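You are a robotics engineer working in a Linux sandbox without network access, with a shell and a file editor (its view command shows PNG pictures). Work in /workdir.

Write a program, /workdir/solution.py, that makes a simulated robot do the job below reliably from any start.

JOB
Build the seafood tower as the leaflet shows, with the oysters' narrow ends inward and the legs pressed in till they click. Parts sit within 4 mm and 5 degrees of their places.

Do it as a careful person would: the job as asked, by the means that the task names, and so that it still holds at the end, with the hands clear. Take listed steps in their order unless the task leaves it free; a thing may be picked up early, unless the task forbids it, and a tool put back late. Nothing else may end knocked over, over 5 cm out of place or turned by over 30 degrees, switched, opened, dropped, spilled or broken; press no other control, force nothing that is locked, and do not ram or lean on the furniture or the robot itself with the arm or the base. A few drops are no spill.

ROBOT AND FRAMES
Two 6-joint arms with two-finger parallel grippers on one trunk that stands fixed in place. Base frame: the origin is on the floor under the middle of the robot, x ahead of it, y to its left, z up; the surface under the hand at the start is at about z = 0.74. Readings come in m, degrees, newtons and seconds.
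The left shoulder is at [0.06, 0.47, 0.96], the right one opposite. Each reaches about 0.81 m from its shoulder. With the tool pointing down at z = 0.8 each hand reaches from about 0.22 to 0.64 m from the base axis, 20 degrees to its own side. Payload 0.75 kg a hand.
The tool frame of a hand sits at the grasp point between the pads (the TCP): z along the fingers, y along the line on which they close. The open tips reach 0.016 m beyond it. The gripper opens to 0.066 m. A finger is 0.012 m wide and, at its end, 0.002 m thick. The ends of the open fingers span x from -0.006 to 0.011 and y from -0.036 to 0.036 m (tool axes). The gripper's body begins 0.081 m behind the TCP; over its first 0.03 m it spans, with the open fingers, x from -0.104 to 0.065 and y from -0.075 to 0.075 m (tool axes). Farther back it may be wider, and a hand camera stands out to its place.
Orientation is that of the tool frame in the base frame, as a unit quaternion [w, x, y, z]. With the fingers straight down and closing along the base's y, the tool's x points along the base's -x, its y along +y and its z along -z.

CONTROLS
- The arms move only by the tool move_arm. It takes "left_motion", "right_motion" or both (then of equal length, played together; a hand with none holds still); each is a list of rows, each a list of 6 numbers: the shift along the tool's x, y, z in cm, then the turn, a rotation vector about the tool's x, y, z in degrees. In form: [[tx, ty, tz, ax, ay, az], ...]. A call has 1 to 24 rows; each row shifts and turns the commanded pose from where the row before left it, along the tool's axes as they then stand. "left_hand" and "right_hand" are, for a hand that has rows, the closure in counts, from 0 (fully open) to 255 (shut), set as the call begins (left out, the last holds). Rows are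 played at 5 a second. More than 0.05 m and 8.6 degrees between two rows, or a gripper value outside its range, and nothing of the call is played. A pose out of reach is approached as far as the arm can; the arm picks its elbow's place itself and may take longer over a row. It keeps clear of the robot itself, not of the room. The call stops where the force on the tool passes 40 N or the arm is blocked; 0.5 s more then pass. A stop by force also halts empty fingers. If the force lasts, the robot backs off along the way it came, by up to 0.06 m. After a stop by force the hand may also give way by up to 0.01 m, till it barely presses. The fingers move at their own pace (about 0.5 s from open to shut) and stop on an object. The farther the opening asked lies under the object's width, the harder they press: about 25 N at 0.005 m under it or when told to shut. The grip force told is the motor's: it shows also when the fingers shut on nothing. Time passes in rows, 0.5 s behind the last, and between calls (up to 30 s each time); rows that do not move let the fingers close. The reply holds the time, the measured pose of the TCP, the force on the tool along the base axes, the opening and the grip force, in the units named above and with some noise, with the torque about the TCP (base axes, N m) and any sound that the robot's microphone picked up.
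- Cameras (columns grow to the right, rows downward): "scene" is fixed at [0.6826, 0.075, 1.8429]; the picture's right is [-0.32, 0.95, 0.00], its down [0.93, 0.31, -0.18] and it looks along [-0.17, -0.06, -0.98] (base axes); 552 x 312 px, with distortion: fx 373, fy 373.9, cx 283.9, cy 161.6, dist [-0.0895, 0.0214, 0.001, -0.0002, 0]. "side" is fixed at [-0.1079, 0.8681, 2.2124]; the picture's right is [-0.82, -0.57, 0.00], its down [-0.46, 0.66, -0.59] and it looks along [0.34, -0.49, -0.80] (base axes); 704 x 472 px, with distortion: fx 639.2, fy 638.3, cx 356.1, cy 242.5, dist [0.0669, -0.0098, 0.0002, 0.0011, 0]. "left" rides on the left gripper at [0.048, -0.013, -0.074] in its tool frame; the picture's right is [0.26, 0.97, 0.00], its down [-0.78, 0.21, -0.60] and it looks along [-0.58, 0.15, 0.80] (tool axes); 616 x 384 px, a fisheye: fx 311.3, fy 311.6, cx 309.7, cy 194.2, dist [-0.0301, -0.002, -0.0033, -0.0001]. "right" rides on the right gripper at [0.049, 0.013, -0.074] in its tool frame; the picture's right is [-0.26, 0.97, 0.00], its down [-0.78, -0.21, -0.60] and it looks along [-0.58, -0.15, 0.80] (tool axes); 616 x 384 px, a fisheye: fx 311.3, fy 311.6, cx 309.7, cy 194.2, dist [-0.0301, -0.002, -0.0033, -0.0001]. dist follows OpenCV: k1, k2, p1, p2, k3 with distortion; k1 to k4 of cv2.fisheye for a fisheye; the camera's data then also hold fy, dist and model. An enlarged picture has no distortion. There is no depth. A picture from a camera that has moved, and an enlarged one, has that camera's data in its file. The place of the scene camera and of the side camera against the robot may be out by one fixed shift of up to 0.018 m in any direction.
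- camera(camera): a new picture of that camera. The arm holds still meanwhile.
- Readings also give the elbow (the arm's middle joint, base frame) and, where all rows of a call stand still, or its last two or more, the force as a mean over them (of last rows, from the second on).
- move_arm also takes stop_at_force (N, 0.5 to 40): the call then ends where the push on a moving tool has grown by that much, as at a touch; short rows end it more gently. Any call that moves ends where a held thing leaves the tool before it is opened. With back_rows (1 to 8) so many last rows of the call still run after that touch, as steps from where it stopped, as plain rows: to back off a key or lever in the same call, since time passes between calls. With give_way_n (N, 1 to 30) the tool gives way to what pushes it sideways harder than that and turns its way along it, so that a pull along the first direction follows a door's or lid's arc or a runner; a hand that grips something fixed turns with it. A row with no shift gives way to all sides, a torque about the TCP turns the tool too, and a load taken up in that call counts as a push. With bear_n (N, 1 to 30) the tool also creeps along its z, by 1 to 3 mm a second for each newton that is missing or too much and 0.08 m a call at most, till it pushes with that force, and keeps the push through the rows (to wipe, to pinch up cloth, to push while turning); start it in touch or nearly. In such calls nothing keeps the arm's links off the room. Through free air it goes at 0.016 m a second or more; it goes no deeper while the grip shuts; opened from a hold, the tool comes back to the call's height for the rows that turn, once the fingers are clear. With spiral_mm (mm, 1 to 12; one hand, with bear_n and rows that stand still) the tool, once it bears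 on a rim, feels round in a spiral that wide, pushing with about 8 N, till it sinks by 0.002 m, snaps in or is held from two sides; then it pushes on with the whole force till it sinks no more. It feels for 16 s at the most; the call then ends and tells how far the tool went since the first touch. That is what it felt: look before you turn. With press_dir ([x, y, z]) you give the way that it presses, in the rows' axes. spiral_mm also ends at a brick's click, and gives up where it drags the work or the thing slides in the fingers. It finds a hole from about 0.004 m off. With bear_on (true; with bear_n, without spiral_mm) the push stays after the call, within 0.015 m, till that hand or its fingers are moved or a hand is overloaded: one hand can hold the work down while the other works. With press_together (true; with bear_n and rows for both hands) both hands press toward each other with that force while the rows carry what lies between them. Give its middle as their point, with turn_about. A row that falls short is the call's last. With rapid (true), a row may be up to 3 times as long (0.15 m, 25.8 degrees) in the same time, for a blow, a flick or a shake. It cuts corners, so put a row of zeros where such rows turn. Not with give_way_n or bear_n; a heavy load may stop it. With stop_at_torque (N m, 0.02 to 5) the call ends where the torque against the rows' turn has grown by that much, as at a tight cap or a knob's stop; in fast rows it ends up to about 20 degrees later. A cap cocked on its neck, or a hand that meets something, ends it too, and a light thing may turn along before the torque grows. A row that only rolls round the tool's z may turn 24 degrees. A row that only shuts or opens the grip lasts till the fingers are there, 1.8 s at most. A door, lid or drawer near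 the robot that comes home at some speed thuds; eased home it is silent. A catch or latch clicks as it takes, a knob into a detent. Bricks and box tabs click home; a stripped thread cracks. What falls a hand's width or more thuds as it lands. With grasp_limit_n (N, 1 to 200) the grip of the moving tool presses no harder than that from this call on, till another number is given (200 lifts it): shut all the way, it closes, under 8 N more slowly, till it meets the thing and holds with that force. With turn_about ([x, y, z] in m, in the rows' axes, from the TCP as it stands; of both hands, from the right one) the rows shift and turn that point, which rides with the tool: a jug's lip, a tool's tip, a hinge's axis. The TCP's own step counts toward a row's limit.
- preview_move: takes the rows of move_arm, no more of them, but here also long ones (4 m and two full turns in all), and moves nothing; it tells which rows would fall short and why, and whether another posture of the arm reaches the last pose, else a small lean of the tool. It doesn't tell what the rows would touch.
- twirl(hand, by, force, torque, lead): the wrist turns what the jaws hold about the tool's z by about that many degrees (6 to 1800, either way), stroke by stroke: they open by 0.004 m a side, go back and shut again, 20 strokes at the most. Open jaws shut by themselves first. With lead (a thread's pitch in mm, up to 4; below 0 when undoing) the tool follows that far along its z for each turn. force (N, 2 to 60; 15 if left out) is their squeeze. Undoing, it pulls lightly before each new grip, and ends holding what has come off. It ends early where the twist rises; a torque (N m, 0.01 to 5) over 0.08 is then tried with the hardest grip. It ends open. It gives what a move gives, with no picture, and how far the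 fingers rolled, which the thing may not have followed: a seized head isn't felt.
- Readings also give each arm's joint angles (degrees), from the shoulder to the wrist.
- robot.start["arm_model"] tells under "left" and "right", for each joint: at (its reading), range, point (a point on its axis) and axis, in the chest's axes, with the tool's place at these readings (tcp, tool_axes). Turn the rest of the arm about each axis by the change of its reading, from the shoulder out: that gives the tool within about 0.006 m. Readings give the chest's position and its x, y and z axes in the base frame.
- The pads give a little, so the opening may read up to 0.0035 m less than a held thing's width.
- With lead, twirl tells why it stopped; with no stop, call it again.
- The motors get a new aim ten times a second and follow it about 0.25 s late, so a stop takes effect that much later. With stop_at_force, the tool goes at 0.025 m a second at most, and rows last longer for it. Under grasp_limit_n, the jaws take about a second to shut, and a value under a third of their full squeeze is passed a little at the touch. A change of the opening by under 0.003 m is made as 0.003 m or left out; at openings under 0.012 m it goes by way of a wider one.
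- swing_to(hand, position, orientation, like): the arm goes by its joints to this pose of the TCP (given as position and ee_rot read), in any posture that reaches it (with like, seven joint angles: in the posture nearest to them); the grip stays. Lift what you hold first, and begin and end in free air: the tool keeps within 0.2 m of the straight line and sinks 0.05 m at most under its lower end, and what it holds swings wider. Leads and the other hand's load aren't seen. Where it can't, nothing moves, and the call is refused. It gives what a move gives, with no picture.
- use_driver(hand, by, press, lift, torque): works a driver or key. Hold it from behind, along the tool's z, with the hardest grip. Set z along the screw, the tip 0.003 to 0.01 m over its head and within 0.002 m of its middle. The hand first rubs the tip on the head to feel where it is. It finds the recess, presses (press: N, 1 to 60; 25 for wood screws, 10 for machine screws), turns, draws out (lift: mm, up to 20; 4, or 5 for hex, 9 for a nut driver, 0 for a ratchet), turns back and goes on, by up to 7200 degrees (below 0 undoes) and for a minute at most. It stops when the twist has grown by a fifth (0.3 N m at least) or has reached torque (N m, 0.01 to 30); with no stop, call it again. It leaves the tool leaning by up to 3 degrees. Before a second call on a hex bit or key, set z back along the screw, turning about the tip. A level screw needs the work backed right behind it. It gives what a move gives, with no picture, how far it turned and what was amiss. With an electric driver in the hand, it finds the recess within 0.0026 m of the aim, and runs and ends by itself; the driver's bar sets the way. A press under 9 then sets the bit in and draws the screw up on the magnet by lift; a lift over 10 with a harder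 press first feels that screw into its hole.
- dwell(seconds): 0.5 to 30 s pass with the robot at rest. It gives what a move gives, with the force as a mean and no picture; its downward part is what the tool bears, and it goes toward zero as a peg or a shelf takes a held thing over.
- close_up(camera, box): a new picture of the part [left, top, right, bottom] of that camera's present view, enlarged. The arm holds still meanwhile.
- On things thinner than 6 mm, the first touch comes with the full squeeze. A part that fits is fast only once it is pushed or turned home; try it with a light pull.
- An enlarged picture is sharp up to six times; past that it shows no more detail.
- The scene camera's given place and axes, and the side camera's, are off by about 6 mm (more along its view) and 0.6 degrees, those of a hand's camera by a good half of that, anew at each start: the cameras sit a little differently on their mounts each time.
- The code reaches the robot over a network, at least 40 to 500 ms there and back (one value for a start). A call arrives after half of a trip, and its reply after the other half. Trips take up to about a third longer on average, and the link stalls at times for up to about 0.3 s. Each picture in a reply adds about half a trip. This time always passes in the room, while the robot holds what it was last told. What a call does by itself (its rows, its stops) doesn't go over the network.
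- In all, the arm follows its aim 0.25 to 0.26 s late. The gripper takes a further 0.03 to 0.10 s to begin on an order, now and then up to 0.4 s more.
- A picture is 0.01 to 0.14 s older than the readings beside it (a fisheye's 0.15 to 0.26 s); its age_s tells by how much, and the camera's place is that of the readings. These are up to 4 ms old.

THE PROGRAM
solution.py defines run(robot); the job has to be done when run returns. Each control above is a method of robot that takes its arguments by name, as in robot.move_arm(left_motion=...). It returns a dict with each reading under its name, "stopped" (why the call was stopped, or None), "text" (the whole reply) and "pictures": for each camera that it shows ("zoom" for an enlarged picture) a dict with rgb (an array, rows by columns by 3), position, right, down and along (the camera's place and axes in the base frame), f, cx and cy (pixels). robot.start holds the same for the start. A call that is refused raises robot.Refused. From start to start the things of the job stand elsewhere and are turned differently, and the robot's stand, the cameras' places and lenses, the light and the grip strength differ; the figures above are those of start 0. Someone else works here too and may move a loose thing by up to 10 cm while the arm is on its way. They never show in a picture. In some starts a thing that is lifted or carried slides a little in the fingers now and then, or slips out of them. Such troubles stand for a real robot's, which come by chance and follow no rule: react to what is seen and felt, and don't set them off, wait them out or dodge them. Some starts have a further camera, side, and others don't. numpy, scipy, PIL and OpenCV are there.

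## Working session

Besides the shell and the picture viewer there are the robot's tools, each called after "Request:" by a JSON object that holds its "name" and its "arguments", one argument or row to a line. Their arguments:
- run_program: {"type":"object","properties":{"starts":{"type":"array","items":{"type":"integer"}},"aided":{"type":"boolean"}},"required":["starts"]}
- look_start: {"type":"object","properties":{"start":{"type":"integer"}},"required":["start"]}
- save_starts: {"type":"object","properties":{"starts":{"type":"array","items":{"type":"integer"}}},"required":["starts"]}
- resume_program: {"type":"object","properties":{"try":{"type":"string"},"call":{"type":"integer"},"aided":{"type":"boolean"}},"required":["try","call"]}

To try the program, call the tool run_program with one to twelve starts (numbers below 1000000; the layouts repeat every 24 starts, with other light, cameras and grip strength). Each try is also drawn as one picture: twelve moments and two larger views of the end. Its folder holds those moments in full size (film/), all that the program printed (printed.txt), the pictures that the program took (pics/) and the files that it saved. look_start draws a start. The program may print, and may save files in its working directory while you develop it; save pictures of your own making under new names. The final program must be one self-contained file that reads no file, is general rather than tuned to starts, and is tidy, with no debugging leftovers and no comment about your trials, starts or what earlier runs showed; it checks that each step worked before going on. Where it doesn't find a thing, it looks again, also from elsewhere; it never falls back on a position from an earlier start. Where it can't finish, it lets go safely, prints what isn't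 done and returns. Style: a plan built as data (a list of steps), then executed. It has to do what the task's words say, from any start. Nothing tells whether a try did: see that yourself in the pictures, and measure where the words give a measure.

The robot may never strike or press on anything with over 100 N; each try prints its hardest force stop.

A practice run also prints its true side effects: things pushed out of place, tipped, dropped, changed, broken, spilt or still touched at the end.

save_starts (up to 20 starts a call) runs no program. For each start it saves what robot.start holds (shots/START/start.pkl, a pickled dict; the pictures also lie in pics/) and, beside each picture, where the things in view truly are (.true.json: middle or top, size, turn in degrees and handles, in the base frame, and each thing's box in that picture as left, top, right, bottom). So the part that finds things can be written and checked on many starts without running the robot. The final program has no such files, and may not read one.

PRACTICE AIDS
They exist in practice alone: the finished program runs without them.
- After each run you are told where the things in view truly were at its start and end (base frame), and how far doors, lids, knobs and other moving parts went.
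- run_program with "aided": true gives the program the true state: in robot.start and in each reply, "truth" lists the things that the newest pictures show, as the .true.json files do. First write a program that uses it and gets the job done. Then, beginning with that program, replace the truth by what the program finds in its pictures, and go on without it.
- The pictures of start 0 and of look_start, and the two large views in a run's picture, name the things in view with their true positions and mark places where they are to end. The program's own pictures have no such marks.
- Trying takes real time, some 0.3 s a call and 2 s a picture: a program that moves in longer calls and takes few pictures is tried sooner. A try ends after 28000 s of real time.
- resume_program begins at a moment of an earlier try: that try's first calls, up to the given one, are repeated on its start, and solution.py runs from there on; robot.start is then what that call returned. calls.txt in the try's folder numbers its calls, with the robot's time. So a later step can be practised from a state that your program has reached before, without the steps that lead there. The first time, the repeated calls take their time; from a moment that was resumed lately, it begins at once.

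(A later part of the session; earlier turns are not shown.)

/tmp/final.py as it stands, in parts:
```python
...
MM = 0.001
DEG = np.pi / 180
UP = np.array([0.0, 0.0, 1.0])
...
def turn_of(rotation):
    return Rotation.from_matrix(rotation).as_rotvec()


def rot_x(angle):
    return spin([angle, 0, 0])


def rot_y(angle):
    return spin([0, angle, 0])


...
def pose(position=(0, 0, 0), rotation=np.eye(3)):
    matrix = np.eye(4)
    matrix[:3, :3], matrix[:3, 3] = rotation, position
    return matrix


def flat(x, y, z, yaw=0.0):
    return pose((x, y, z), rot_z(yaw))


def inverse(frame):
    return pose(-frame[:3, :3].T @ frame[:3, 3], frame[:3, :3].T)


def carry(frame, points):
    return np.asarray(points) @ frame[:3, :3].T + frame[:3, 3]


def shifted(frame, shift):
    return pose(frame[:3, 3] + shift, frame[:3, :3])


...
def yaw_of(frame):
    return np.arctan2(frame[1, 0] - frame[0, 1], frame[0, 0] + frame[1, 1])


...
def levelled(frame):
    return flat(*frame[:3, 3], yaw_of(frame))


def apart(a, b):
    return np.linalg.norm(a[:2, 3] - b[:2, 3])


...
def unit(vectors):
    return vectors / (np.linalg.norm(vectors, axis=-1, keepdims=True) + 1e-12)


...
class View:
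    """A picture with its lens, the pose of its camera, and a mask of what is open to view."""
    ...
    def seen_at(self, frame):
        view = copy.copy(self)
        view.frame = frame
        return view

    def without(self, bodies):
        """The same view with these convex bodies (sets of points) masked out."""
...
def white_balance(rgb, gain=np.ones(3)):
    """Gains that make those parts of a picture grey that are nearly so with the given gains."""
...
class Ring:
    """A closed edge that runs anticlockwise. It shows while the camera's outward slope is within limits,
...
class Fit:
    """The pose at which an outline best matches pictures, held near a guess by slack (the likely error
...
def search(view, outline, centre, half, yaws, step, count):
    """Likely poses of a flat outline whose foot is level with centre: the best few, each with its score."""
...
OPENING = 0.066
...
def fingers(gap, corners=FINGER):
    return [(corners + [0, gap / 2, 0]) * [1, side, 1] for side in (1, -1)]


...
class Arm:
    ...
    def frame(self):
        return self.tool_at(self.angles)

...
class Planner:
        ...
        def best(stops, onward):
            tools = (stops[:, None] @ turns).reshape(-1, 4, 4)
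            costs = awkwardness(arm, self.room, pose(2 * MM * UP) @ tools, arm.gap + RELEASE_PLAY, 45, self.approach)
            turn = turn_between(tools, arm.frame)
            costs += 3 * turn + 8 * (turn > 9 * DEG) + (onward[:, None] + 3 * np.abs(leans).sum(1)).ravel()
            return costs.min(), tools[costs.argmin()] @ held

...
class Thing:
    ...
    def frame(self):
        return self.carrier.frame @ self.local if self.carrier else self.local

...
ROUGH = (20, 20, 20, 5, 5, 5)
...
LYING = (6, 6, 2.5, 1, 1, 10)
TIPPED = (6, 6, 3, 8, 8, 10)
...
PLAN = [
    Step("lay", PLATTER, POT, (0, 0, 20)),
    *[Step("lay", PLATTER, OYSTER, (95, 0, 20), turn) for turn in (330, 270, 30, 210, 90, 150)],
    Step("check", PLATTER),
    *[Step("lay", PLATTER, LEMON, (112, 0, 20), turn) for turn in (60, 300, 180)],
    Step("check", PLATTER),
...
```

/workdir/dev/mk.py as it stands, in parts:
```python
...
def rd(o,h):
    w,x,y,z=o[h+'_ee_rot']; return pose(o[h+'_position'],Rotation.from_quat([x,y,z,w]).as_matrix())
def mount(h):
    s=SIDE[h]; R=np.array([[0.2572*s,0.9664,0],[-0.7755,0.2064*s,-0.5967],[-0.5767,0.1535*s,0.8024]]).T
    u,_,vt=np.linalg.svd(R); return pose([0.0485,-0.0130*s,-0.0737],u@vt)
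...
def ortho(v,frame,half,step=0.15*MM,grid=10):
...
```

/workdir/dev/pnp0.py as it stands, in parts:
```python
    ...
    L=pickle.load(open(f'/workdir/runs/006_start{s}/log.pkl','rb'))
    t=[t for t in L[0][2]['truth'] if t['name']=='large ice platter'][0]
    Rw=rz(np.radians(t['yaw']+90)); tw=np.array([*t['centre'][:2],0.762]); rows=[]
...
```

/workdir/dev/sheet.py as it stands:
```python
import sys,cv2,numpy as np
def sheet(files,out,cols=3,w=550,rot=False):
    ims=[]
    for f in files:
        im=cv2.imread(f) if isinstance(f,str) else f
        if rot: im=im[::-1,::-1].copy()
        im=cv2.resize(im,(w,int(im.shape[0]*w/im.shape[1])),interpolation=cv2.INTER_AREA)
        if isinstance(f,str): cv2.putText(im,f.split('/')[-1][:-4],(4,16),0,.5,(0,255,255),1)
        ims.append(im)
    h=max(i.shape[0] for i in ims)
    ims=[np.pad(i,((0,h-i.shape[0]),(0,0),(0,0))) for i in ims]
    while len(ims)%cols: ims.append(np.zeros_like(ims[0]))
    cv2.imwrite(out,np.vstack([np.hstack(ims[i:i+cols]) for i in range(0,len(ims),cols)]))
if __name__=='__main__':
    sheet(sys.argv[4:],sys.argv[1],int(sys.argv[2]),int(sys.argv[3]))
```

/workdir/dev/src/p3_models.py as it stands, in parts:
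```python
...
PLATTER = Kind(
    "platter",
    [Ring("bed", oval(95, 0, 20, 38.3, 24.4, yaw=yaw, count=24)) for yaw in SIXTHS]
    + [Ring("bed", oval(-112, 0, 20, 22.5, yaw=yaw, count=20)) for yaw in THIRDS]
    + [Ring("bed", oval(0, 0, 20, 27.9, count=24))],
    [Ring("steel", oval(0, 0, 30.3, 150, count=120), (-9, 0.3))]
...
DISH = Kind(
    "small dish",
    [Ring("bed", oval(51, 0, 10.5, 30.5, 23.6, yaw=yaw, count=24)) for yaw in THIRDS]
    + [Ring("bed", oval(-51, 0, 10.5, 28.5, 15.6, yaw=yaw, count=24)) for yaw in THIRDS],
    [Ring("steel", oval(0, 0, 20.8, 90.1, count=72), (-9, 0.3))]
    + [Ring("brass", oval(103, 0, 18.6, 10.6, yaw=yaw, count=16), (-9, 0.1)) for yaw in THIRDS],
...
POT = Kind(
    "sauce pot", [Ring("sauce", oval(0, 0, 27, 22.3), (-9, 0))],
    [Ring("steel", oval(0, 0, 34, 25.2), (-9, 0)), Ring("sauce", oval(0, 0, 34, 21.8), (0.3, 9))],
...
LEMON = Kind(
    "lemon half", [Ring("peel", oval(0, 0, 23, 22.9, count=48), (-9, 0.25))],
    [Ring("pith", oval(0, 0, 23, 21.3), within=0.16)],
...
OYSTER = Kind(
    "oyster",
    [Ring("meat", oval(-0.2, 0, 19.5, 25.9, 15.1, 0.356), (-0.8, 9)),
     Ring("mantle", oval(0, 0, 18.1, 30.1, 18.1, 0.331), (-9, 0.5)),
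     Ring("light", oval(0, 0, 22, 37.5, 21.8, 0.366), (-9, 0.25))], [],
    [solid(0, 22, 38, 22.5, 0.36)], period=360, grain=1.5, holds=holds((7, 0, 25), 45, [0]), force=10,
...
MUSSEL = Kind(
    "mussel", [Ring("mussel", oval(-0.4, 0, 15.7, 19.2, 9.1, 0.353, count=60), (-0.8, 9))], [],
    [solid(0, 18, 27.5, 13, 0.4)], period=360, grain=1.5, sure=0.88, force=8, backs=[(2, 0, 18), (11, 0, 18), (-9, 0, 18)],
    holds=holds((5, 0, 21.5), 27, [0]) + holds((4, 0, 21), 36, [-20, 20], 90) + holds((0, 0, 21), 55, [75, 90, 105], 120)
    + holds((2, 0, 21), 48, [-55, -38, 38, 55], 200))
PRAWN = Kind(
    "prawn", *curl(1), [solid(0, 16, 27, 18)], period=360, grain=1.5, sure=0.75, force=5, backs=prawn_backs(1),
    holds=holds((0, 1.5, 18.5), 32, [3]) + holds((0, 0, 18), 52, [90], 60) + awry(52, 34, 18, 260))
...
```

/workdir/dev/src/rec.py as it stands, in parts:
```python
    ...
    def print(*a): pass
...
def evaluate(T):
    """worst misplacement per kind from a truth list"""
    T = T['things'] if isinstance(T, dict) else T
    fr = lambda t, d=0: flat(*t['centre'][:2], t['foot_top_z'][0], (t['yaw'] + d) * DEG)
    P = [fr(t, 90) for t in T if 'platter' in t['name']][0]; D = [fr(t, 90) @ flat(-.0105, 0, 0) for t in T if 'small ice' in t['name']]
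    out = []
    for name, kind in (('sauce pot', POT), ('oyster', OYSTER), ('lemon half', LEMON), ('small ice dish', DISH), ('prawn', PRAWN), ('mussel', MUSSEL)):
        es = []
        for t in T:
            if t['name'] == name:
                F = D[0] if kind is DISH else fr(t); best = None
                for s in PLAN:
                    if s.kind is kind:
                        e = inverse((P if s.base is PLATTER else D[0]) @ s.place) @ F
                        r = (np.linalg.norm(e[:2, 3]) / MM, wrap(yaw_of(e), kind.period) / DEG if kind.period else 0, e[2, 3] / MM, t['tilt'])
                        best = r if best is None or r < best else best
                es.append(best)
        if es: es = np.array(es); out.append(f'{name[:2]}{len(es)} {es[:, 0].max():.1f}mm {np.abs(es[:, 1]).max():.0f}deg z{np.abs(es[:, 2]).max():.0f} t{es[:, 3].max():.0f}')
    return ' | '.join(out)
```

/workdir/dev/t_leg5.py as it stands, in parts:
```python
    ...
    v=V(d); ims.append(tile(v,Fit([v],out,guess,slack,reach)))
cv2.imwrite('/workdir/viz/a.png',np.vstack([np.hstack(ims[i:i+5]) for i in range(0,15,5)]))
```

```bash
cd /workdir/dev; export OMP_NUM_THREADS=1; cat > ends.txt <<'E'
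191 P .509 -.053 -91 o .429 -.004 150 o .427 -.099 -151 o .591 -.104 -30 o .51 .042 88 o .593 -.008 30 o .509 -.149 -91 l .566 .043 0 l .562 -.151 0 l .396 -.052 0 s .509 -.053 0 D .52 -.053 -91 p .482 -.007 117 m .534 -.011 58 p .483 -.1 -123 m .459 -.053 179
168 P .529 -.054 -93 o .448 -.003 147 o .444 -.098 -154 o .524 -.149 -93 o .534 .042 86 o .613 -.011 26 o .608 -.105 -31 l .588 .041 0 l .578 -.153 0 l .417 -.047 0 s .528 -.055 0 D .54 -.055 -93 p .502 -.009 118 m .557 -.011 57 p .499 -.098 -123 m .694 .058 -121
169 P .386 -.155 -90 o .302 -.107 150 o .304 -.204 -150 o .387 -.248 -89 o .385 -.061 90 o .469 -.106 31 o .468 -.201 -28 l .441 -.056 0 l .441 -.251 0 l .274 -.154 0 s .386 -.153 0 D .398 -.155 -90 p .359 -.111 120 m .336 -.155 -180 p .363 -.202 -121 m .411 -.11 58
170 P .428 -.047 -87 o .342 -.005 152 o .35 -.098 -146 o .433 -.142 -87 o .422 .045 92 o .51 .004 32 o .514 -.091 -27 l .479 .053 0 l .488 -.141 0 l .317 -.052 0 s .429 -.048 0 D .44 -.046 -87 p .4 -.003 123 m .378 -.049 -177 p .407 -.093 -117 m .456 -.089 -57
171 P .38 -.054 -86 o .294 -.011 156 o .301 -.108 -145 o .387 -.148 -85 o .374 .041 95 o .458 .001 35 o .465 -.094 -27 l .428 .049 0 l .443 -.146 0 l .268 -.062 0 s .38 -.053 0 D .392 -.053 -86 p .351 -.009 125 m .331 -.058 -176 p .358 -.101 -117 m .404 -.008 66
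172 P .434 -.055 -90 o .354 -.006 150 o .352 -.103 -149 o .434 -.149 -90 o .435 .041 90 o .515 -.008 30 o .515 -.103 -30 l .49 .042 0 l .488 -.152 0 l .323 -.054 0 s .433 -.056 0 D .428 -.065 150 p .485 -.054 -2 m .46 -.099 -60 p .405 -.01 120 m .386 -.055 180
173 P .428 -.054 -86 o .342 -.014 153 o .349 -.109 -146 o .435 -.15 -85 o .421 .042 94 o .507 -.003 33 o .512 -.096 -26 l .477 .046 0 l .489 -.149 0 l .316 -.062 0 s .426 -.054 0 D .44 -.053 -86 p .397 -.013 123 m .45 -.008 64 p .407 -.101 -117 m .377 -.057 -176
174 P .43 -.061 -90 o .346 -.012 150 o .347 -.109 -149 o .429 -.157 -90 o .43 .034 90 o .512 -.016 29 o .512 -.108 -30 l .484 .035 0 l .486 -.159 0 l .318 -.06 0 s .429 -.061 0 D .442 -.061 -90 p .402 -.015 118 m .379 -.061 179 p .403 -.106 -120 m .454 -.104 -60
175 P .436 -.043 -87 o .43 .05 93 o .515 .008 33 o .44 -.137 -87 o .356 -.095 -146 o .349 -.001 153 o .518 -.086 -24 l .486 .056 0 l .496 -.137 0 l .323 -.051 0 s .436 -.042 0 D .448 -.042 -87 p .404 .001 124 m .386 -.044 -177 p .415 -.089 -116 m .459 .002 64
176 P .393 -.054 -91 o .309 -.005 149 o .311 -.098 -150 o .393 -.148 -92 o .395 .042 90 o .475 -.006 29 o .473 -.102 -31 l .451 .044 0 l .448 -.151 0 l .281 -.053 0 s .391 -.054 0 D .405 -.055 -91 p .366 -.011 120 m .419 -.011 58 p .367 -.098 -119 m .341 -.053 179
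177 P .398 -.051 -90 o .399 .044 90 o .479 -.002 32 o .481 -.097 -30 o .317 -.004 150 o .318 -.1 -151 o .397 -.145 -88 l .453 .047 0 l .455 -.148 0 l .286 -.051 0 s .398 -.05 0 D .41 -.052 -90 p .37 -.006 119 m .424 -.008 61 p .374 -.097 -119 m .425 -.097 -60
178 P .376 -.047 -90 o .376 .048 90 o .46 -.001 29 o .458 -.095 -31 o .293 -.094 -150 o .375 -.142 -89 o .296 .001 149 l .432 .051 0 l .431 -.143 0 l .265 -.045 0 s .376 -.045 0 D .387 -.047 -90 p .348 0 119 m .327 -.045 180 p .351 -.092 -119 m .402 -.003 59
E
cat > ends.py <<'E'
from mk import *
N=dict(P='large ice platter',o='oyster',l='lemon half',s='sauce pot',D='small ice dish',p='prawn',m='mussel')
for l in open(sys.argv[1]):
    w=l.split(); T=[dict(name=N[w[i]],centre=[float(w[i+1]),float(w[i+2])],foot_top_z=[0],yaw=float(w[i+3]),tilt=0) for i in range(1,len(w),4)]
    import re; print(w[0],re.sub(r' z\d+ t\d+','',evaluate(T)))
E
python ends.py ends.txt; ls ../runs/043_start178 ../runs/043_start178/film; ls -la --time-style=full-iso ../runs/043_start*/film.png | awk '{print $7,$9}'
```

```text
191 sa1 0.0mm 0deg | oy6 2.1mm 1deg | le3 1.4mm 0deg | sm1 0.5mm 0deg | pr2 0.9mm 2deg | mu2 2.6mm 1deg
168 sa1 1.4mm 0deg | oy6 1.5mm 2deg | le3 2.3mm 0deg | sm1 0.7mm 0deg | pr2 3.4mm 1deg | mu2 153.4mm 178deg
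169 sa1 2.0mm 0deg | oy6 2.2mm 2deg | le3 2.2mm 0deg | sm1 1.5mm 0deg | pr2 1.5mm 1deg | mu2 2.2mm 2deg
170 sa1 1.4mm 0deg | oy6 3.0mm 1deg | le3 1.2mm 0deg | sm1 1.6mm 0deg | pr2 1.7mm 0deg | mu2 1.3mm 0deg
171 sa1 1.0mm 0deg | oy6 2.0mm 2deg | le3 2.6mm 0deg | sm1 1.5mm 0deg | pr2 2.0mm 1deg | mu2 0.8mm 2deg
172 sa1 1.4mm 0deg | oy6 2.7mm 1deg | le3 2.0mm 0deg | sm1 1.2mm 0deg | pr2 1.5mm 2deg | mu2 3.9mm 0deg
173 sa1 2.0mm 0deg | oy6 2.1mm 1deg | le3 2.7mm 0deg | sm1 1.5mm 0deg | pr2 3.0mm 1deg | mu2 1.9mm 0deg
174 sa1 1.0mm 0deg | oy6 2.5mm 1deg | le3 2.2mm 0deg | sm1 1.5mm 0deg | pr2 3.7mm 2deg | mu2 3.2mm 1deg
175 sa1 1.0mm 0deg | oy6 2.6mm 3deg | le3 2.4mm 0deg | sm1 1.6mm 0deg | pr2 3.3mm 1deg | mu2 1.9mm 1deg
176 sa1 2.0mm 0deg | oy6 2.6mm 1deg | le3 2.0mm 0deg | sm1 1.7mm 0deg | pr2 3.5mm 2deg | mu2 2.7mm 1deg
177 sa1 1.0mm 0deg | oy6 2.7mm 2deg | le3 1.4mm 0deg | sm1 1.8mm 0deg | pr2 1.8mm 1deg | mu2 1.0mm 1deg
178 sa1 2.0mm 0deg | oy6 2.3mm 1deg | le3 2.2mm 0deg | sm1 0.5mm 0deg | pr2 1.8mm 1deg | mu2 2.5mm 1deg
../runs/043_start178:
calls.txt
film
film.png
pics
printed.txt
solution.py

../runs/043_start178/film:
00_0s.png
01_99s.png
02_222s.png
03_585s.png
04_1008s.png
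05_1534s.png
06_2104s.png
07_2886s.png
08_3556s.png
09_4374s.png
10_5130s.png
11_6182s.png
00:00:00.000000000 ../runs/043_start168/film.png
00:00:00.000000000 ../runs/043_start169/film.png
00:00:00.000000000 ../runs/043_start170/film.png
00:00:00.000000000 ../runs/043_start171/film.png
00:00:00.000000000 ../runs/043_start172/film.png
00:00:00.000000000 ../runs/043_start173/film.png
00:00:00.000000000 ../runs/043_start174/film.png
00:00:00.000000000 ../runs/043_start175/film.png
00:00:00.000000000 ../runs/043_start176/film.png
00:00:00.000000000 ../runs/043_start177/film.png
00:00:00.000000000 ../runs/043_start178/film.png
00:00:00.000000000 ../runs/043_start191/film.png
```

View /workdir/runs/043_start178/film.png

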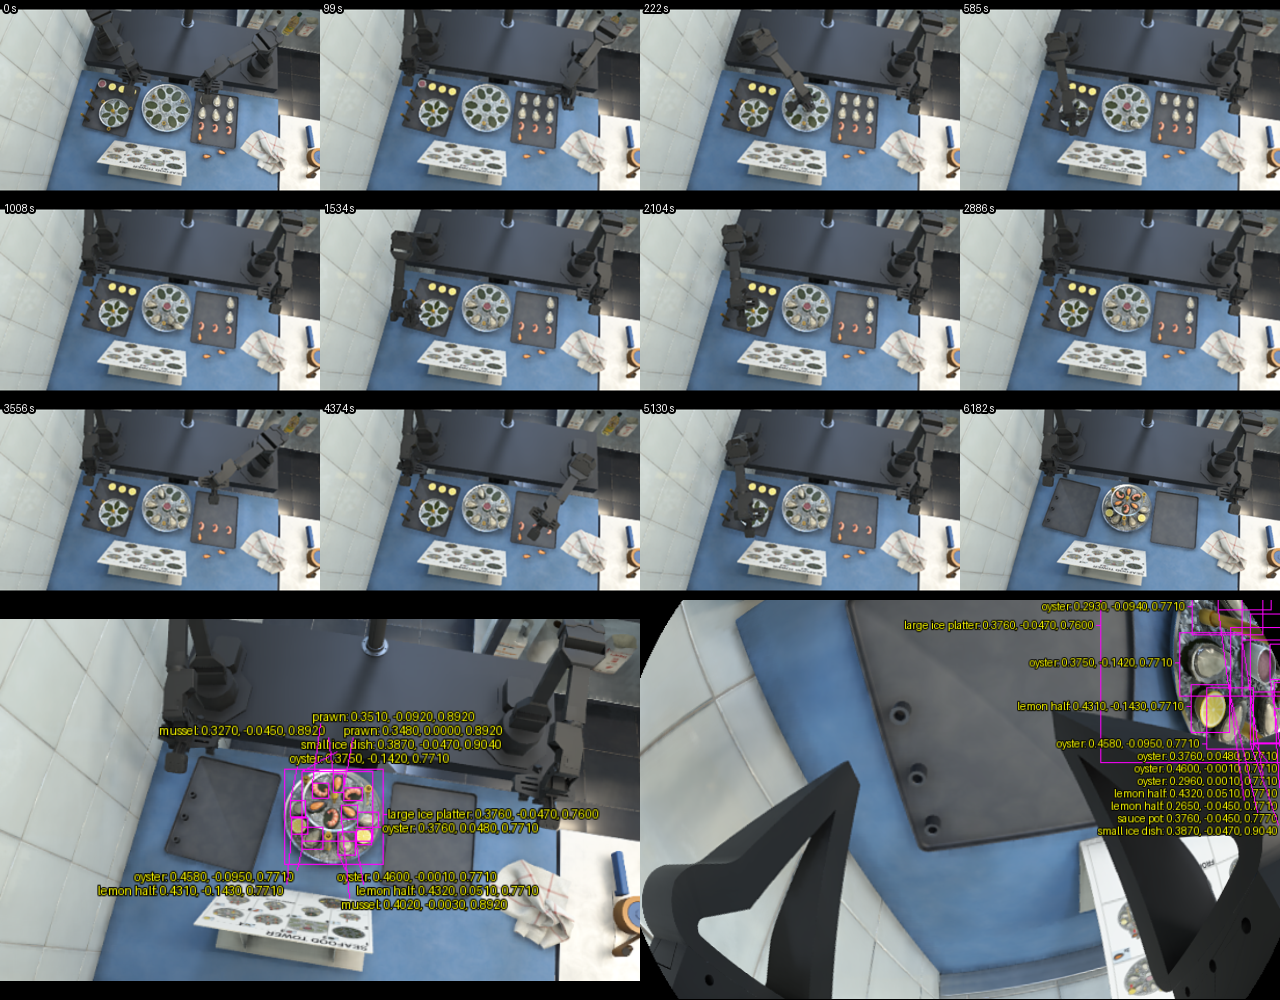

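```bash
cd /workdir/dev; export OMP_NUM_THREADS=1; cat > ends2.py <<'E'
from mk import *
import json,glob
# errors of prawns and mussels with the dish taken as centred on the platter; then all six in the last view of the dish
ims=[]
for l in open(sys.argv[1]):
    w=l.split(); T=[(w[i],float(w[i+1]),float(w[i+2]),float(w[i+3])) for i in range(1,len(w),4)]
    P=[t for t in T if t[0]=='P'][0]; Dt=[t for t in T if t[0]=='D'][0]
    D1=flat(Dt[1],Dt[2],.871,(Dt[3]+90)*DEG)@flat(-.0118,0,0); D=flat((P[1]+D1[0,3])/2,(P[2]+D1[1,3])/2,.871,(Dt[3]+90)*DEG)
    es=[]
    for k,x,y,a in T:
        if k in 'pm': es.append(min(np.linalg.norm((inverse(D@s.place)@flat(x,y,0))[:2,3])/MM for s in PLAN if s.kind is (PRAWN if k=='p' else MUSSEL)))
    d=glob.glob(f'/workdir/runs/{sys.argv[2]}_start{w[0]}')[0]
    files=sorted(glob.glob(d+'/pics/*.json'),key=lambda f:int(f.split('/')[-1].split('_')[0]))
    out=''; shown=False
    for f in files[::-1][:6]:
        p=json.load(open(f)); p=p.get('camera',p) if 'position' not in p else p
        rgb=cv2.imread(f[:-5]+'.png')[:,:,::-1]; v=View(dict(p,rgb=rgb),white_balance(rgb))
        if not .16<np.linalg.norm(v.frame[:3,3]-D[:3,3])<.26: continue
        mid=search(v,[DISH.outline[6]],D[:3,3],.08,[0.],DISH.grain,1)[0][1]
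        fit=max((Fit([v],DISH.outline,mid@flat(0,0,z*MM,yaw_of(D)+a*DEG),(10,10,15,5,5,5),8*MM) for a in (-12,-6,0,6,12) for z in (-10,0,10)),key=lambda f:f.matched)
        for s in PLAN:
            if s.kind in(PRAWN,MUSSEL):
                g=Fit([v],s.kind.outline,fit.frame@s.place,LYING,6*MM); e=inverse(fit.frame@s.place)@g.frame
                out+=f' {s.kind.name[0]}{np.linalg.norm(e[:2,3])/MM:.1f}/{abs(yaw_of(e))/DEG:.0f}'+('?' if g.share<.5 else '')
        im=ortho(v,fit.frame@flat(0,0,.018),.11,.55*MM,0); cv2.putText(im,w[0],(5,20),0,.7,(0,0,255),2); ims.append(im); break
    print(w[0],f'dish off {apart(D1,flat(P[1],P[2],0))/MM:.1f} true',np.round(es,1),'| seen',out)
while len(ims)%4: ims.append(ims[0]*0)
cv2.imwrite('/workdir/viz/a.png',np.vstack([np.hstack(ims[i:i+4]) for i in range(0,len(ims),4)]))
E
timeout 400 python ends2.py ends.txt 043
```

```text
191 dish off 0.8 true [0.5 2.  0.9 1.7] | seen  p3.3/2? p3.5/1? p5.4/0 m11.8/4 m0.0/0? m2.2/1?
168 dish off 0.9 true [  1.9   0.7   2.5 154.1] | seen  p0.0/0? p0.0/0? p0.0/0? m0.0/0? m0.0/0? m0.0/0?
169 dish off 0.2 true [1.5 0.9 2.2 1. ] | seen  p4.6/1? p3.7/5? p3.5/4? m9.9/4 m0.1/0? m0.0/0?
170 dish off 0.4 true [2.1 1.  2.5 0.6] | seen  p7.8/7 p3.2/0? p5.3/0 m9.9/3 m0.0/0? m4.2/1?
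171 dish off 0.3 true [2.5 1.8 1.4 1.5] | seen  p2.0/1 p1.9/1 p2.1/0 m1.9/1 m1.0/1? m0.7/1?
172 dish off 0.2 true [2.2 0.6 1.1 3.1] | seen  p5.6/2? p4.7/7? p4.3/7 m2.7/0? m6.8/6 m0.0/0?
173 dish off 0.3 true [2.4 0.5 1.6 0.5] | seen  p1.7/1? p3.5/1? p0.0/0? m1.9/1? m0.0/0? m0.3/0?
174 dish off 0.2 true [0.7 0.1 2.6 2. ] | seen  p1.7/5? p2.5/2? p3.3/5 m5.1/0? m1.5/0? m6.7/0
175 dish off 0.4 true [1.9 1.7 2.5 0.7] | seen  p6.1/6? p1.6/2? p0.8/5? m3.4/1? m8.3/1 m0.0/0?
176 dish off 0.8 true [2.4 0.5 2.8 1.2] | seen  p3.9/3? p4.9/2? p3.2/0? m8.6/6? m0.0/0? m0.7/1?
177 dish off 1.0 true [0.3 0.8 1.8 1.9] | seen  p2.6/2? p2.5/4? p2.1/1? m6.0/2? m0.0/0? m5.3/0?
178 dish off 0.8 true [1.7 3.1 2.  0.9] | seen  p1.6/1? p5.3/4? p3.8/0? m12.2/7 m1.9/0? m3.2/0?
```

```bash
cd /workdir/dev; export OMP_NUM_THREADS=1; python - <<'E'
s=open('ends2.py').read()
a=s.index("        mid=search("); b=s.index("        for s in PLAN:\n            if s.kind in")
s=s[:a]+'''        ALL=DISH.outline[6:]+[Ring(s.kind.face[0].edge,carry(s.place,s.kind.face[0].points)) for s in PLAN if s.kind in (PRAWN,MUSSEL)]
        c=[g for z in (-15,0,15) for _,g in search(v,ALL[:1]+ALL[4:],D[:3,3]+z*MM*UP,.08,yaw_of(D)+np.arange(-15,16,3)*DEG,2*MM,1)]
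        both=max((Fit([v],ALL+DISH.face,g,(10,10,15,5,5,5),6*MM) for g in c),key=lambda f:f.matched)
        fit=Fit([v],DISH.outline,both.frame,(3,3,5,2,2,3),3*MM)
'''+s[b:]
open('ends2.py','w').write(s)
E
timeout 400 python ends2.py ends.txt 043
```

```text
191 dish off 0.8 true [0.5 2.  0.9 1.7] | seen  p1.3/0 p0.6/2 p1.7/1 m0.9/2 m0.0/0? m1.5/1
168 dish off 0.9 true [  1.9   0.7   2.5 154.1] | seen  p0.0/0? p0.0/0? p0.0/0? m0.0/0? m0.5/0? m0.0/0?
169 dish off 0.2 true [1.5 0.9 2.2 1. ] | seen  p1.2/0 p1.3/1 p0.5/0 m0.5/1 m0.0/0? m1.5/1?
170 dish off 0.4 true [2.1 1.  2.5 0.6] | seen  p1.9/1 p1.9/0 p1.4/1 m0.4/0 m0.5/1? m1.0/1
171 dish off 0.3 true [2.5 1.8 1.4 1.5] | seen  p2.0/1 p1.9/1 p2.1/0 m1.9/1 m1.0/1? m0.7/1?
172 dish off 0.2 true [2.2 0.6 1.1 3.1] | seen  p1.9/2 p2.2/0 p2.1/2 m2.1/0 m0.4/0 m0.0/0?
173 dish off 0.3 true [2.4 0.5 1.6 0.5] | seen  p1.3/2 p1.8/1 p1.2/2 m2.3/1 m0.0/0? m0.4/0
174 dish off 0.2 true [0.7 0.1 2.6 2. ] | seen  p1.9/1 p2.4/0 p1.7/2 m1.9/1 m1.2/0? m1.1/1
175 dish off 0.4 true [1.9 1.7 2.5 0.7] | seen  p0.4/0 p1.3/0 p1.2/2 m0.0/0? m0.8/1 m1.3/0
176 dish off 0.8 true [2.4 0.5 2.8 1.2] | seen  p1.5/2 p2.7/2 p0.5/3 m2.1/1 m0.0/0? m2.4/0
177 dish off 1.0 true [0.3 0.8 1.8 1.9] | seen  p1.8/2 p1.8/1 p2.6/4 m2.0/0 m0.0/0? m0.7/0
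178 dish off 0.8 true [1.7 3.1 2.  0.9] | seen  p1.1/0 p1.1/1 p2.4/0? m0.9/0 m0.1/0 m1.8/1
```

View /workdir/viz/a.png

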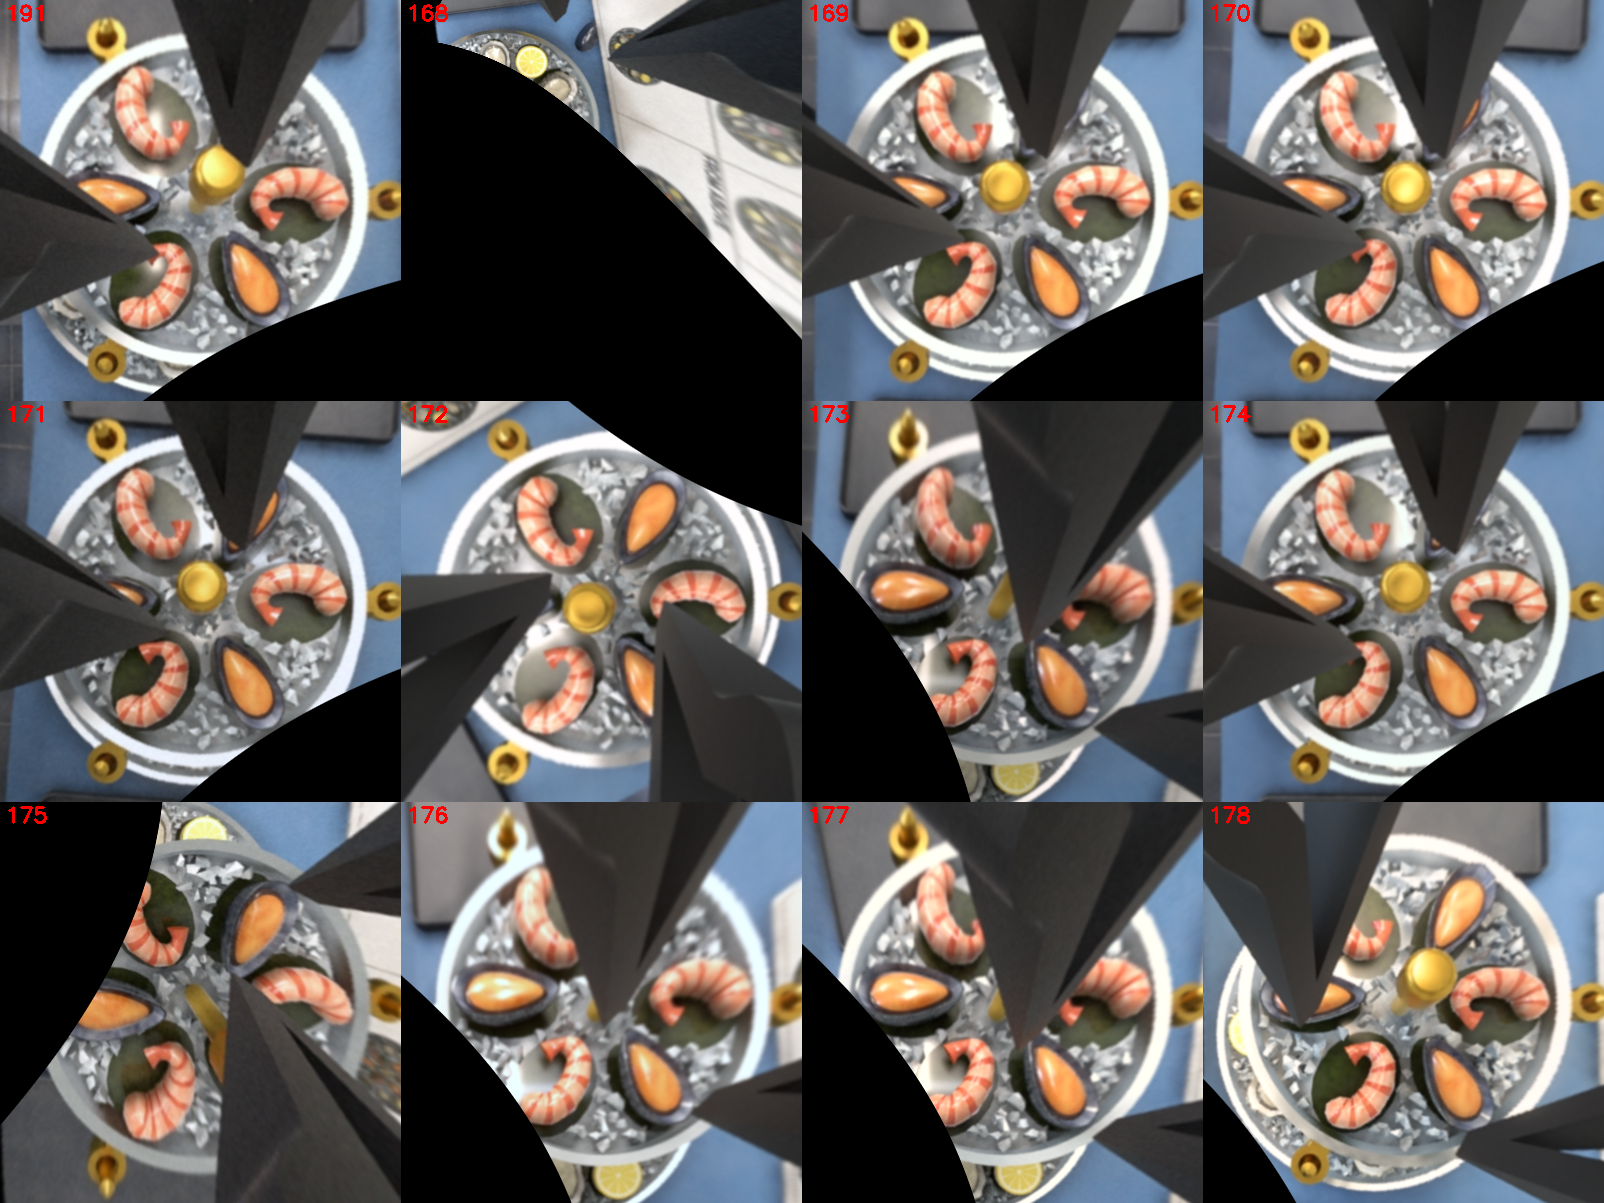

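```bash
cd /workdir/dev; export OMP_NUM_THREADS=1; python - <<'E'
s=open('ends2.py').read()
s=s.replace("out=''; shown=False","best={}").replace("files[::-1][:6]","files[::-1][:5]")
s=s.replace("""                out+=f' {s.kind.name[0]}{np.linalg.norm(e[:2,3])/MM:.1f}/{abs(yaw_of(e))/DEG:.0f}'+('?' if g.share<.5 else '')
""","""                if g.share>.6 and s not in best: best[s]=f' {s.kind.name[0]}{np.linalg.norm(e[:2,3])/MM:.1f}/{abs(yaw_of(e))/DEG:.0f}'
""").replace("ims.append(im); break","ims.append(im) if len(ims)<12 else 0").replace("'| seen',out)","'| seen',''.join(best.get(s,' ?') for s in PLAN if s.kind in(PRAWN,MUSSEL)))")
open('ends3.py','w').write(s)
E
timeout 400 python ends3.py ends.txt 043; cat ../runs/043_start178/printed.txt | wc -l; ls ../runs/043_start178/pics/*.png | wc -l; python - <<'E'
import cv2,glob,numpy as np
L=[l.split() for l in open('/workdir/runs/043_start178/calls.txt')]
cam=[(int(l[0]),float(l[1])) for l in L if l[-1]=='camera']
F=sorted(glob.glob('/workdir/runs/043_start178/pics/*.png'),key=lambda f:int(f.split('/')[-1].split('_')[0]))
print(len(cam),len(F),F[4:7],cam[:3])
F=F[len(F)-len(cam):]
sel=[(c,t,f) for (c,t),f in zip(cam,F) if 215<t<480][:30]
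ims=[]
for c,t,f in sel:
    im=cv2.resize(cv2.imread(f),(370,230),interpolation=cv2.INTER_AREA); cv2.putText(im,f'{c} {t:.0f}s {f[-9:-4]}',(5,20),0,.6,(0,0,255),2); ims.append(im)
while len(ims)%5: ims.append(ims[0]*0)
cv2.imwrite('/workdir/viz/a.png',np.vstack([np.hstack(ims[i:i+5]) for i in range(0,len(ims),5)]))
E
```

```text
191 dish off 0.8 true [0.5 2.  0.9 1.7] | seen  p1.3/0 p0.6/2 p1.7/1 m0.9/2 m1.9/1 m1.5/1
168 dish off 0.9 true [  1.9   0.7   2.5 154.1] | seen  ? ? ? ? ? ?
169 dish off 0.2 true [1.5 0.9 2.2 1. ] | seen  p1.2/0 p1.3/1 p0.5/0 m0.5/1 m1.4/2 m1.4/1
170 dish off 0.4 true [2.1 1.  2.5 0.6] | seen  p1.9/1 p1.9/0 p1.4/1 m0.4/0 m1.3/0 m0.6/1
171 dish off 0.3 true [2.5 1.8 1.4 1.5] | seen  p2.0/1 p1.9/1 p2.1/0 m1.9/1 m0.4/2 m0.6/0
172 dish off 0.2 true [2.2 0.6 1.1 3.1] | seen  p1.9/2 p2.2/0 p2.1/2 m2.1/0 m0.4/0 m1.4/1
173 dish off 0.3 true [2.4 0.5 1.6 0.5] | seen  p1.3/1 p1.8/1 p1.2/2 m2.3/1 m0.7/0 m0.4/0
174 dish off 0.2 true [0.7 0.1 2.6 2. ] | seen  p1.9/1 p2.4/0 p1.7/2 m1.9/1 m0.9/1 m1.1/1
175 dish off 0.4 true [1.9 1.7 2.5 0.7] | seen  p0.5/2 p1.3/0 p1.2/2 m0.5/1 m0.8/1 m1.3/0
176 dish off 0.8 true [2.4 0.5 2.8 1.2] | seen  p1.5/2 p2.7/2 p0.5/3 m2.1/1 m1.2/1 m2.4/0
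177 dish off 1.0 true [0.3 0.8 1.8 1.9] | seen  p2.5/1 p1.8/1 p2.6/4 m2.0/0 m0.8/0 m0.7/0
178 dish off 0.8 true [1.7 3.1 2.  0.9] | seen  p1.1/0 p1.1/1 p3.2/3 m0.9/0 m0.1/0 m1.5/0
19
588
584 588 ['/workdir/runs/043_start178/pics/004_right.png', '/workdir/runs/043_start178/pics/007_right.png', '/workdir/runs/043_start178/pics/010_right.png'] [(3, 9.2), (5, 14.6), (7, 20.1)]
```

View /workdir/viz/a.png

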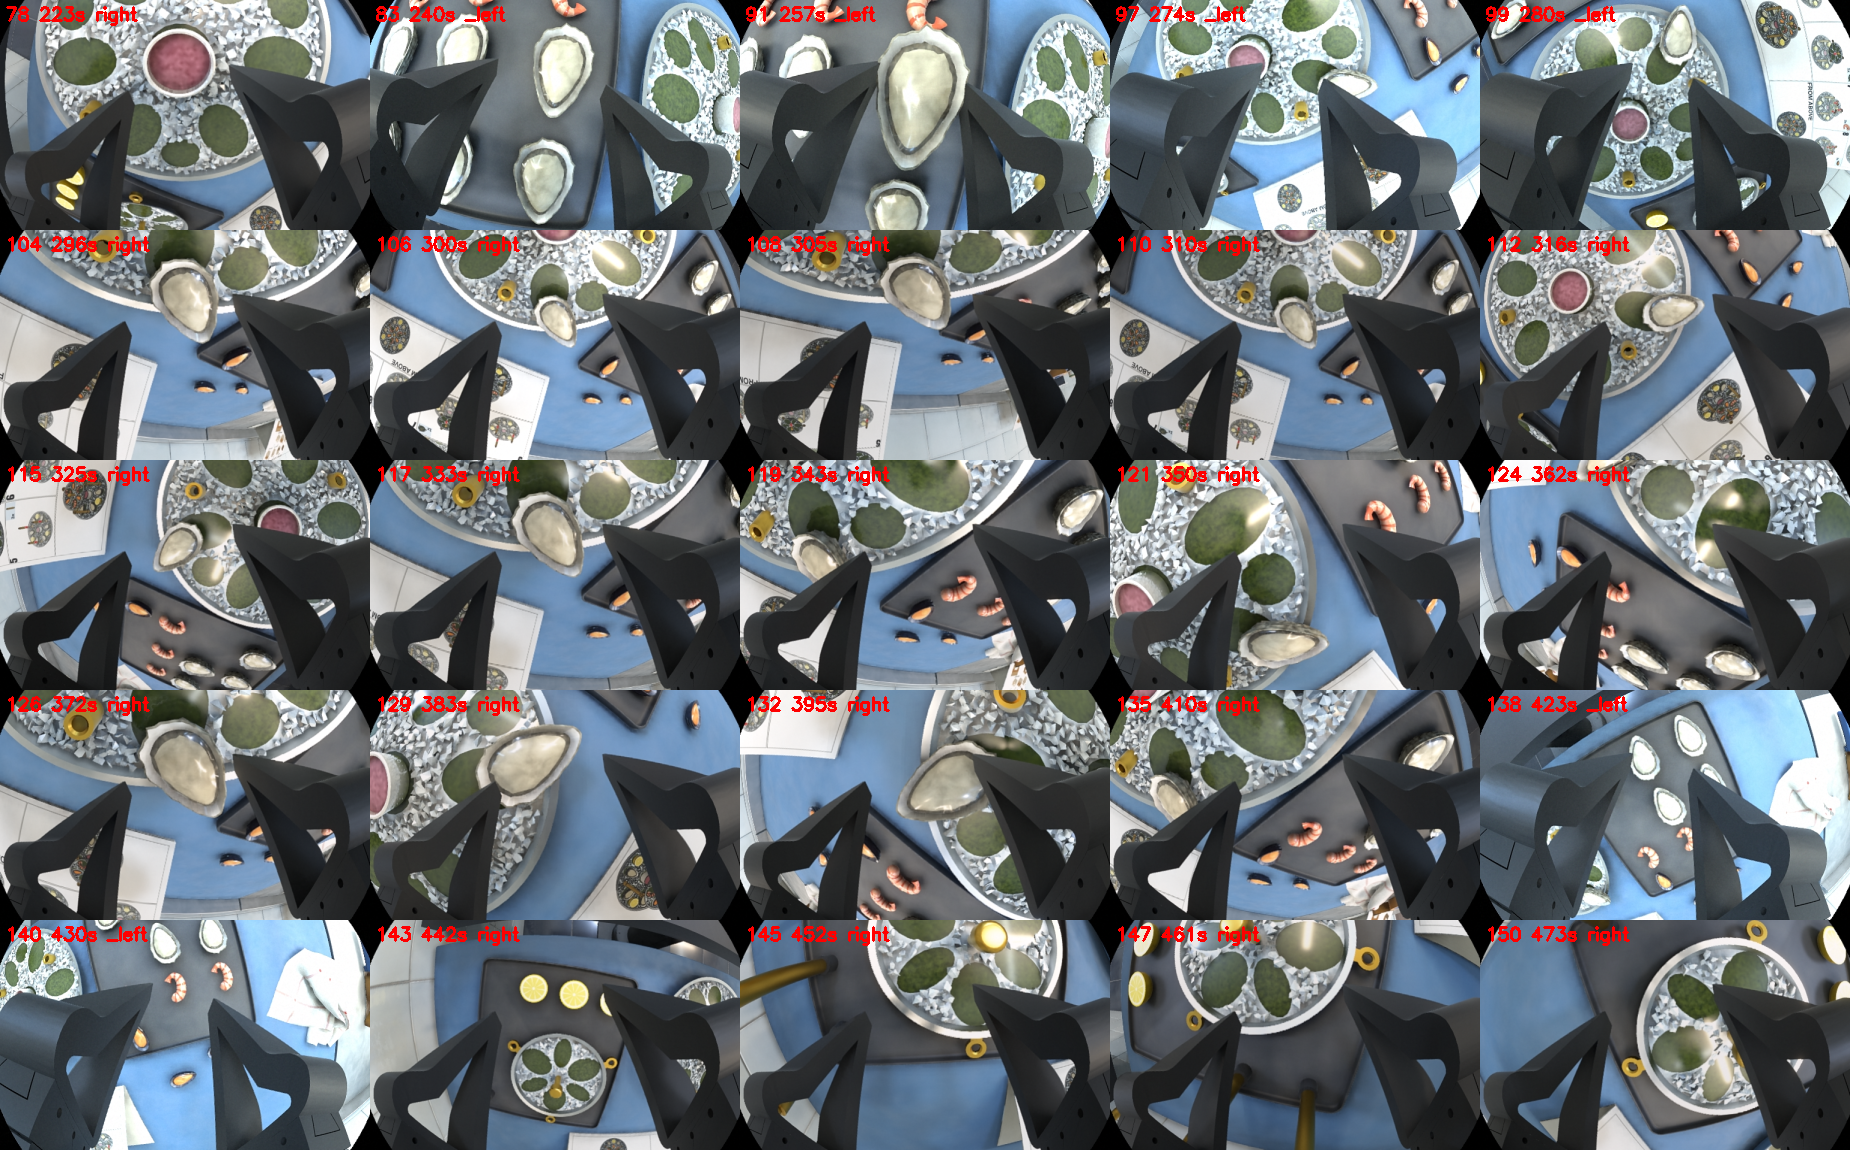

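```bash
cd /workdir/dev; export OMP_NUM_THREADS=1; cat > t_rim.py <<'E'
from mk import *
import json,glob,time
d='/workdir/runs/043_start178'
L=[l.split() for l in open(d+'/calls.txt')]; cam=[int(l[0]) for l in L if l[-1]=='camera']
F=sorted(glob.glob(d+'/pics/*.png'),key=lambda f:int(f.split('/')[-1].split('_')[0])); F=dict(zip(cam,F[len(F)-len(cam):]))
P=flat(.376,-.047,.74,0)
def view(c):
    p=json.load(open(F[c][:-4]+'.json')); rgb=cv2.imread(F[c])[:,:,::-1]; v=View(dict(p,rgb=rgb),white_balance(rgb))
    h=F[c].split('_')[-1][:-4]; T=v.frame@inverse(mount(h)); v=v.without([carry(T,f) for f in fingers(OPENING)])
    return v,h
def corrected(c,x=None):
    v,h=view(c)
    cands=[g for _,g in search(v,PLATTER.face,P[:3,3],.06,np.arange(-12,13,3)*DEG,PLATTER.grain,2)]+[P]
    fit=max((Fit([v],PLATTER.outline,g,ROUGH,10*MM) for g in cands),key=lambda f:f.matched)
    return v.seen_at(P@inverse(fit.frame)@v.frame),fit
if __name__=='__main__':
  ims=[]
  for c in (99,104,106,108,110,112,117,126,129):
    v,pf=corrected(c)
    s,g=search(v,OYSTER.face,np.array([.49,.02,.76]),.05,np.arange(-180,180,6)*DEG,OYSTER.grain,1)[0]
    a=Fit([v],OYSTER.outline,g,LYING,8*MM); t=Fit([v],OYSTER.outline,a.frame,TIPPED,3*MM)
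    b=max((Fit([v],OYSTER.outline,shifted(a.frame,unit(v.frame[:3,3]-a.frame[:3,3])*z*MM)@pose(.02*UP,r)@pose(-.02*UP),TIPPED,4*MM) for z in (0,10) for r in (np.eye(3),rot_y(15*DEG),rot_y(-15*DEG),rot_x(15*DEG),rot_x(-15*DEG))),key=lambda f:f.matched)
    print(c,f'pl {pf.share:.2f}/{pf.matched} s {s:.2f} lying {a.share:.2f} tipped {t.share:.2f} best {b.share:.2f}',(b.frame[:3,3]*1000).round(),(turn_of((inverse(levelled(b.frame))@b.frame)[:3,:3])/DEG).round(),round(yaw_of(b.frame)/DEG),'| lying at',(a.frame[:3,3]*1000).round())
E
timeout 400 python t_rim.py
```

```text
99 pl 0.63/182 s 0.90 lying 0.77 tipped 0.84 best 0.84 [479.  29. 763.] [-0.  4.  0.] -119 | lying at [479.  28. 761.]
104 pl 0.70/76 s 0.63 lying 0.47 tipped 0.54 best 0.76 [477.  31. 768.] [-4. 12. -0.] -116 | lying at [480.  27. 760.]
106 pl 0.76/145 s 0.71 lying 0.56 tipped 0.60 best 0.70 [481.  33. 761.] [-1. 15.  0.] -116 | lying at [479.  26. 760.]
108 pl 0.76/85 s 0.60 lying 0.44 tipped 0.50 best 0.71 [480.  33. 765.] [-1. 15.  0.] -114 | lying at [477.  28. 761.]
110 pl 0.78/149 s 0.71 lying 0.57 tipped 0.61 best 0.70 [482.  33. 761.] [ 0. 15.  0.] -115 | lying at [480.  27. 759.]
112 pl 0.72/176 s 0.78 lying 0.58 tipped 0.79 best 0.79 [478.  30. 765.] [-1.  8. -0.] -116 | lying at [479.  30. 762.]
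117 pl 0.75/88 s 0.68 lying 0.54 tipped 0.56 best 0.71 [477.  31. 767.] [-5. 11.  0.] -116 | lying at [480.  27. 760.]
126 pl 0.68/73 s 0.62 lying 0.46 tipped 0.49 best 0.51 [482.  30. 760.] [-1.  7. -0.] -126 | lying at [480.  26. 760.]
129 pl 0.37/49 s 0.79 lying 0.70 tipped 0.82 best 0.81 [477.  31. 764.] [-5.  6. -0.] -115 | lying at [479.  30. 762.]
```

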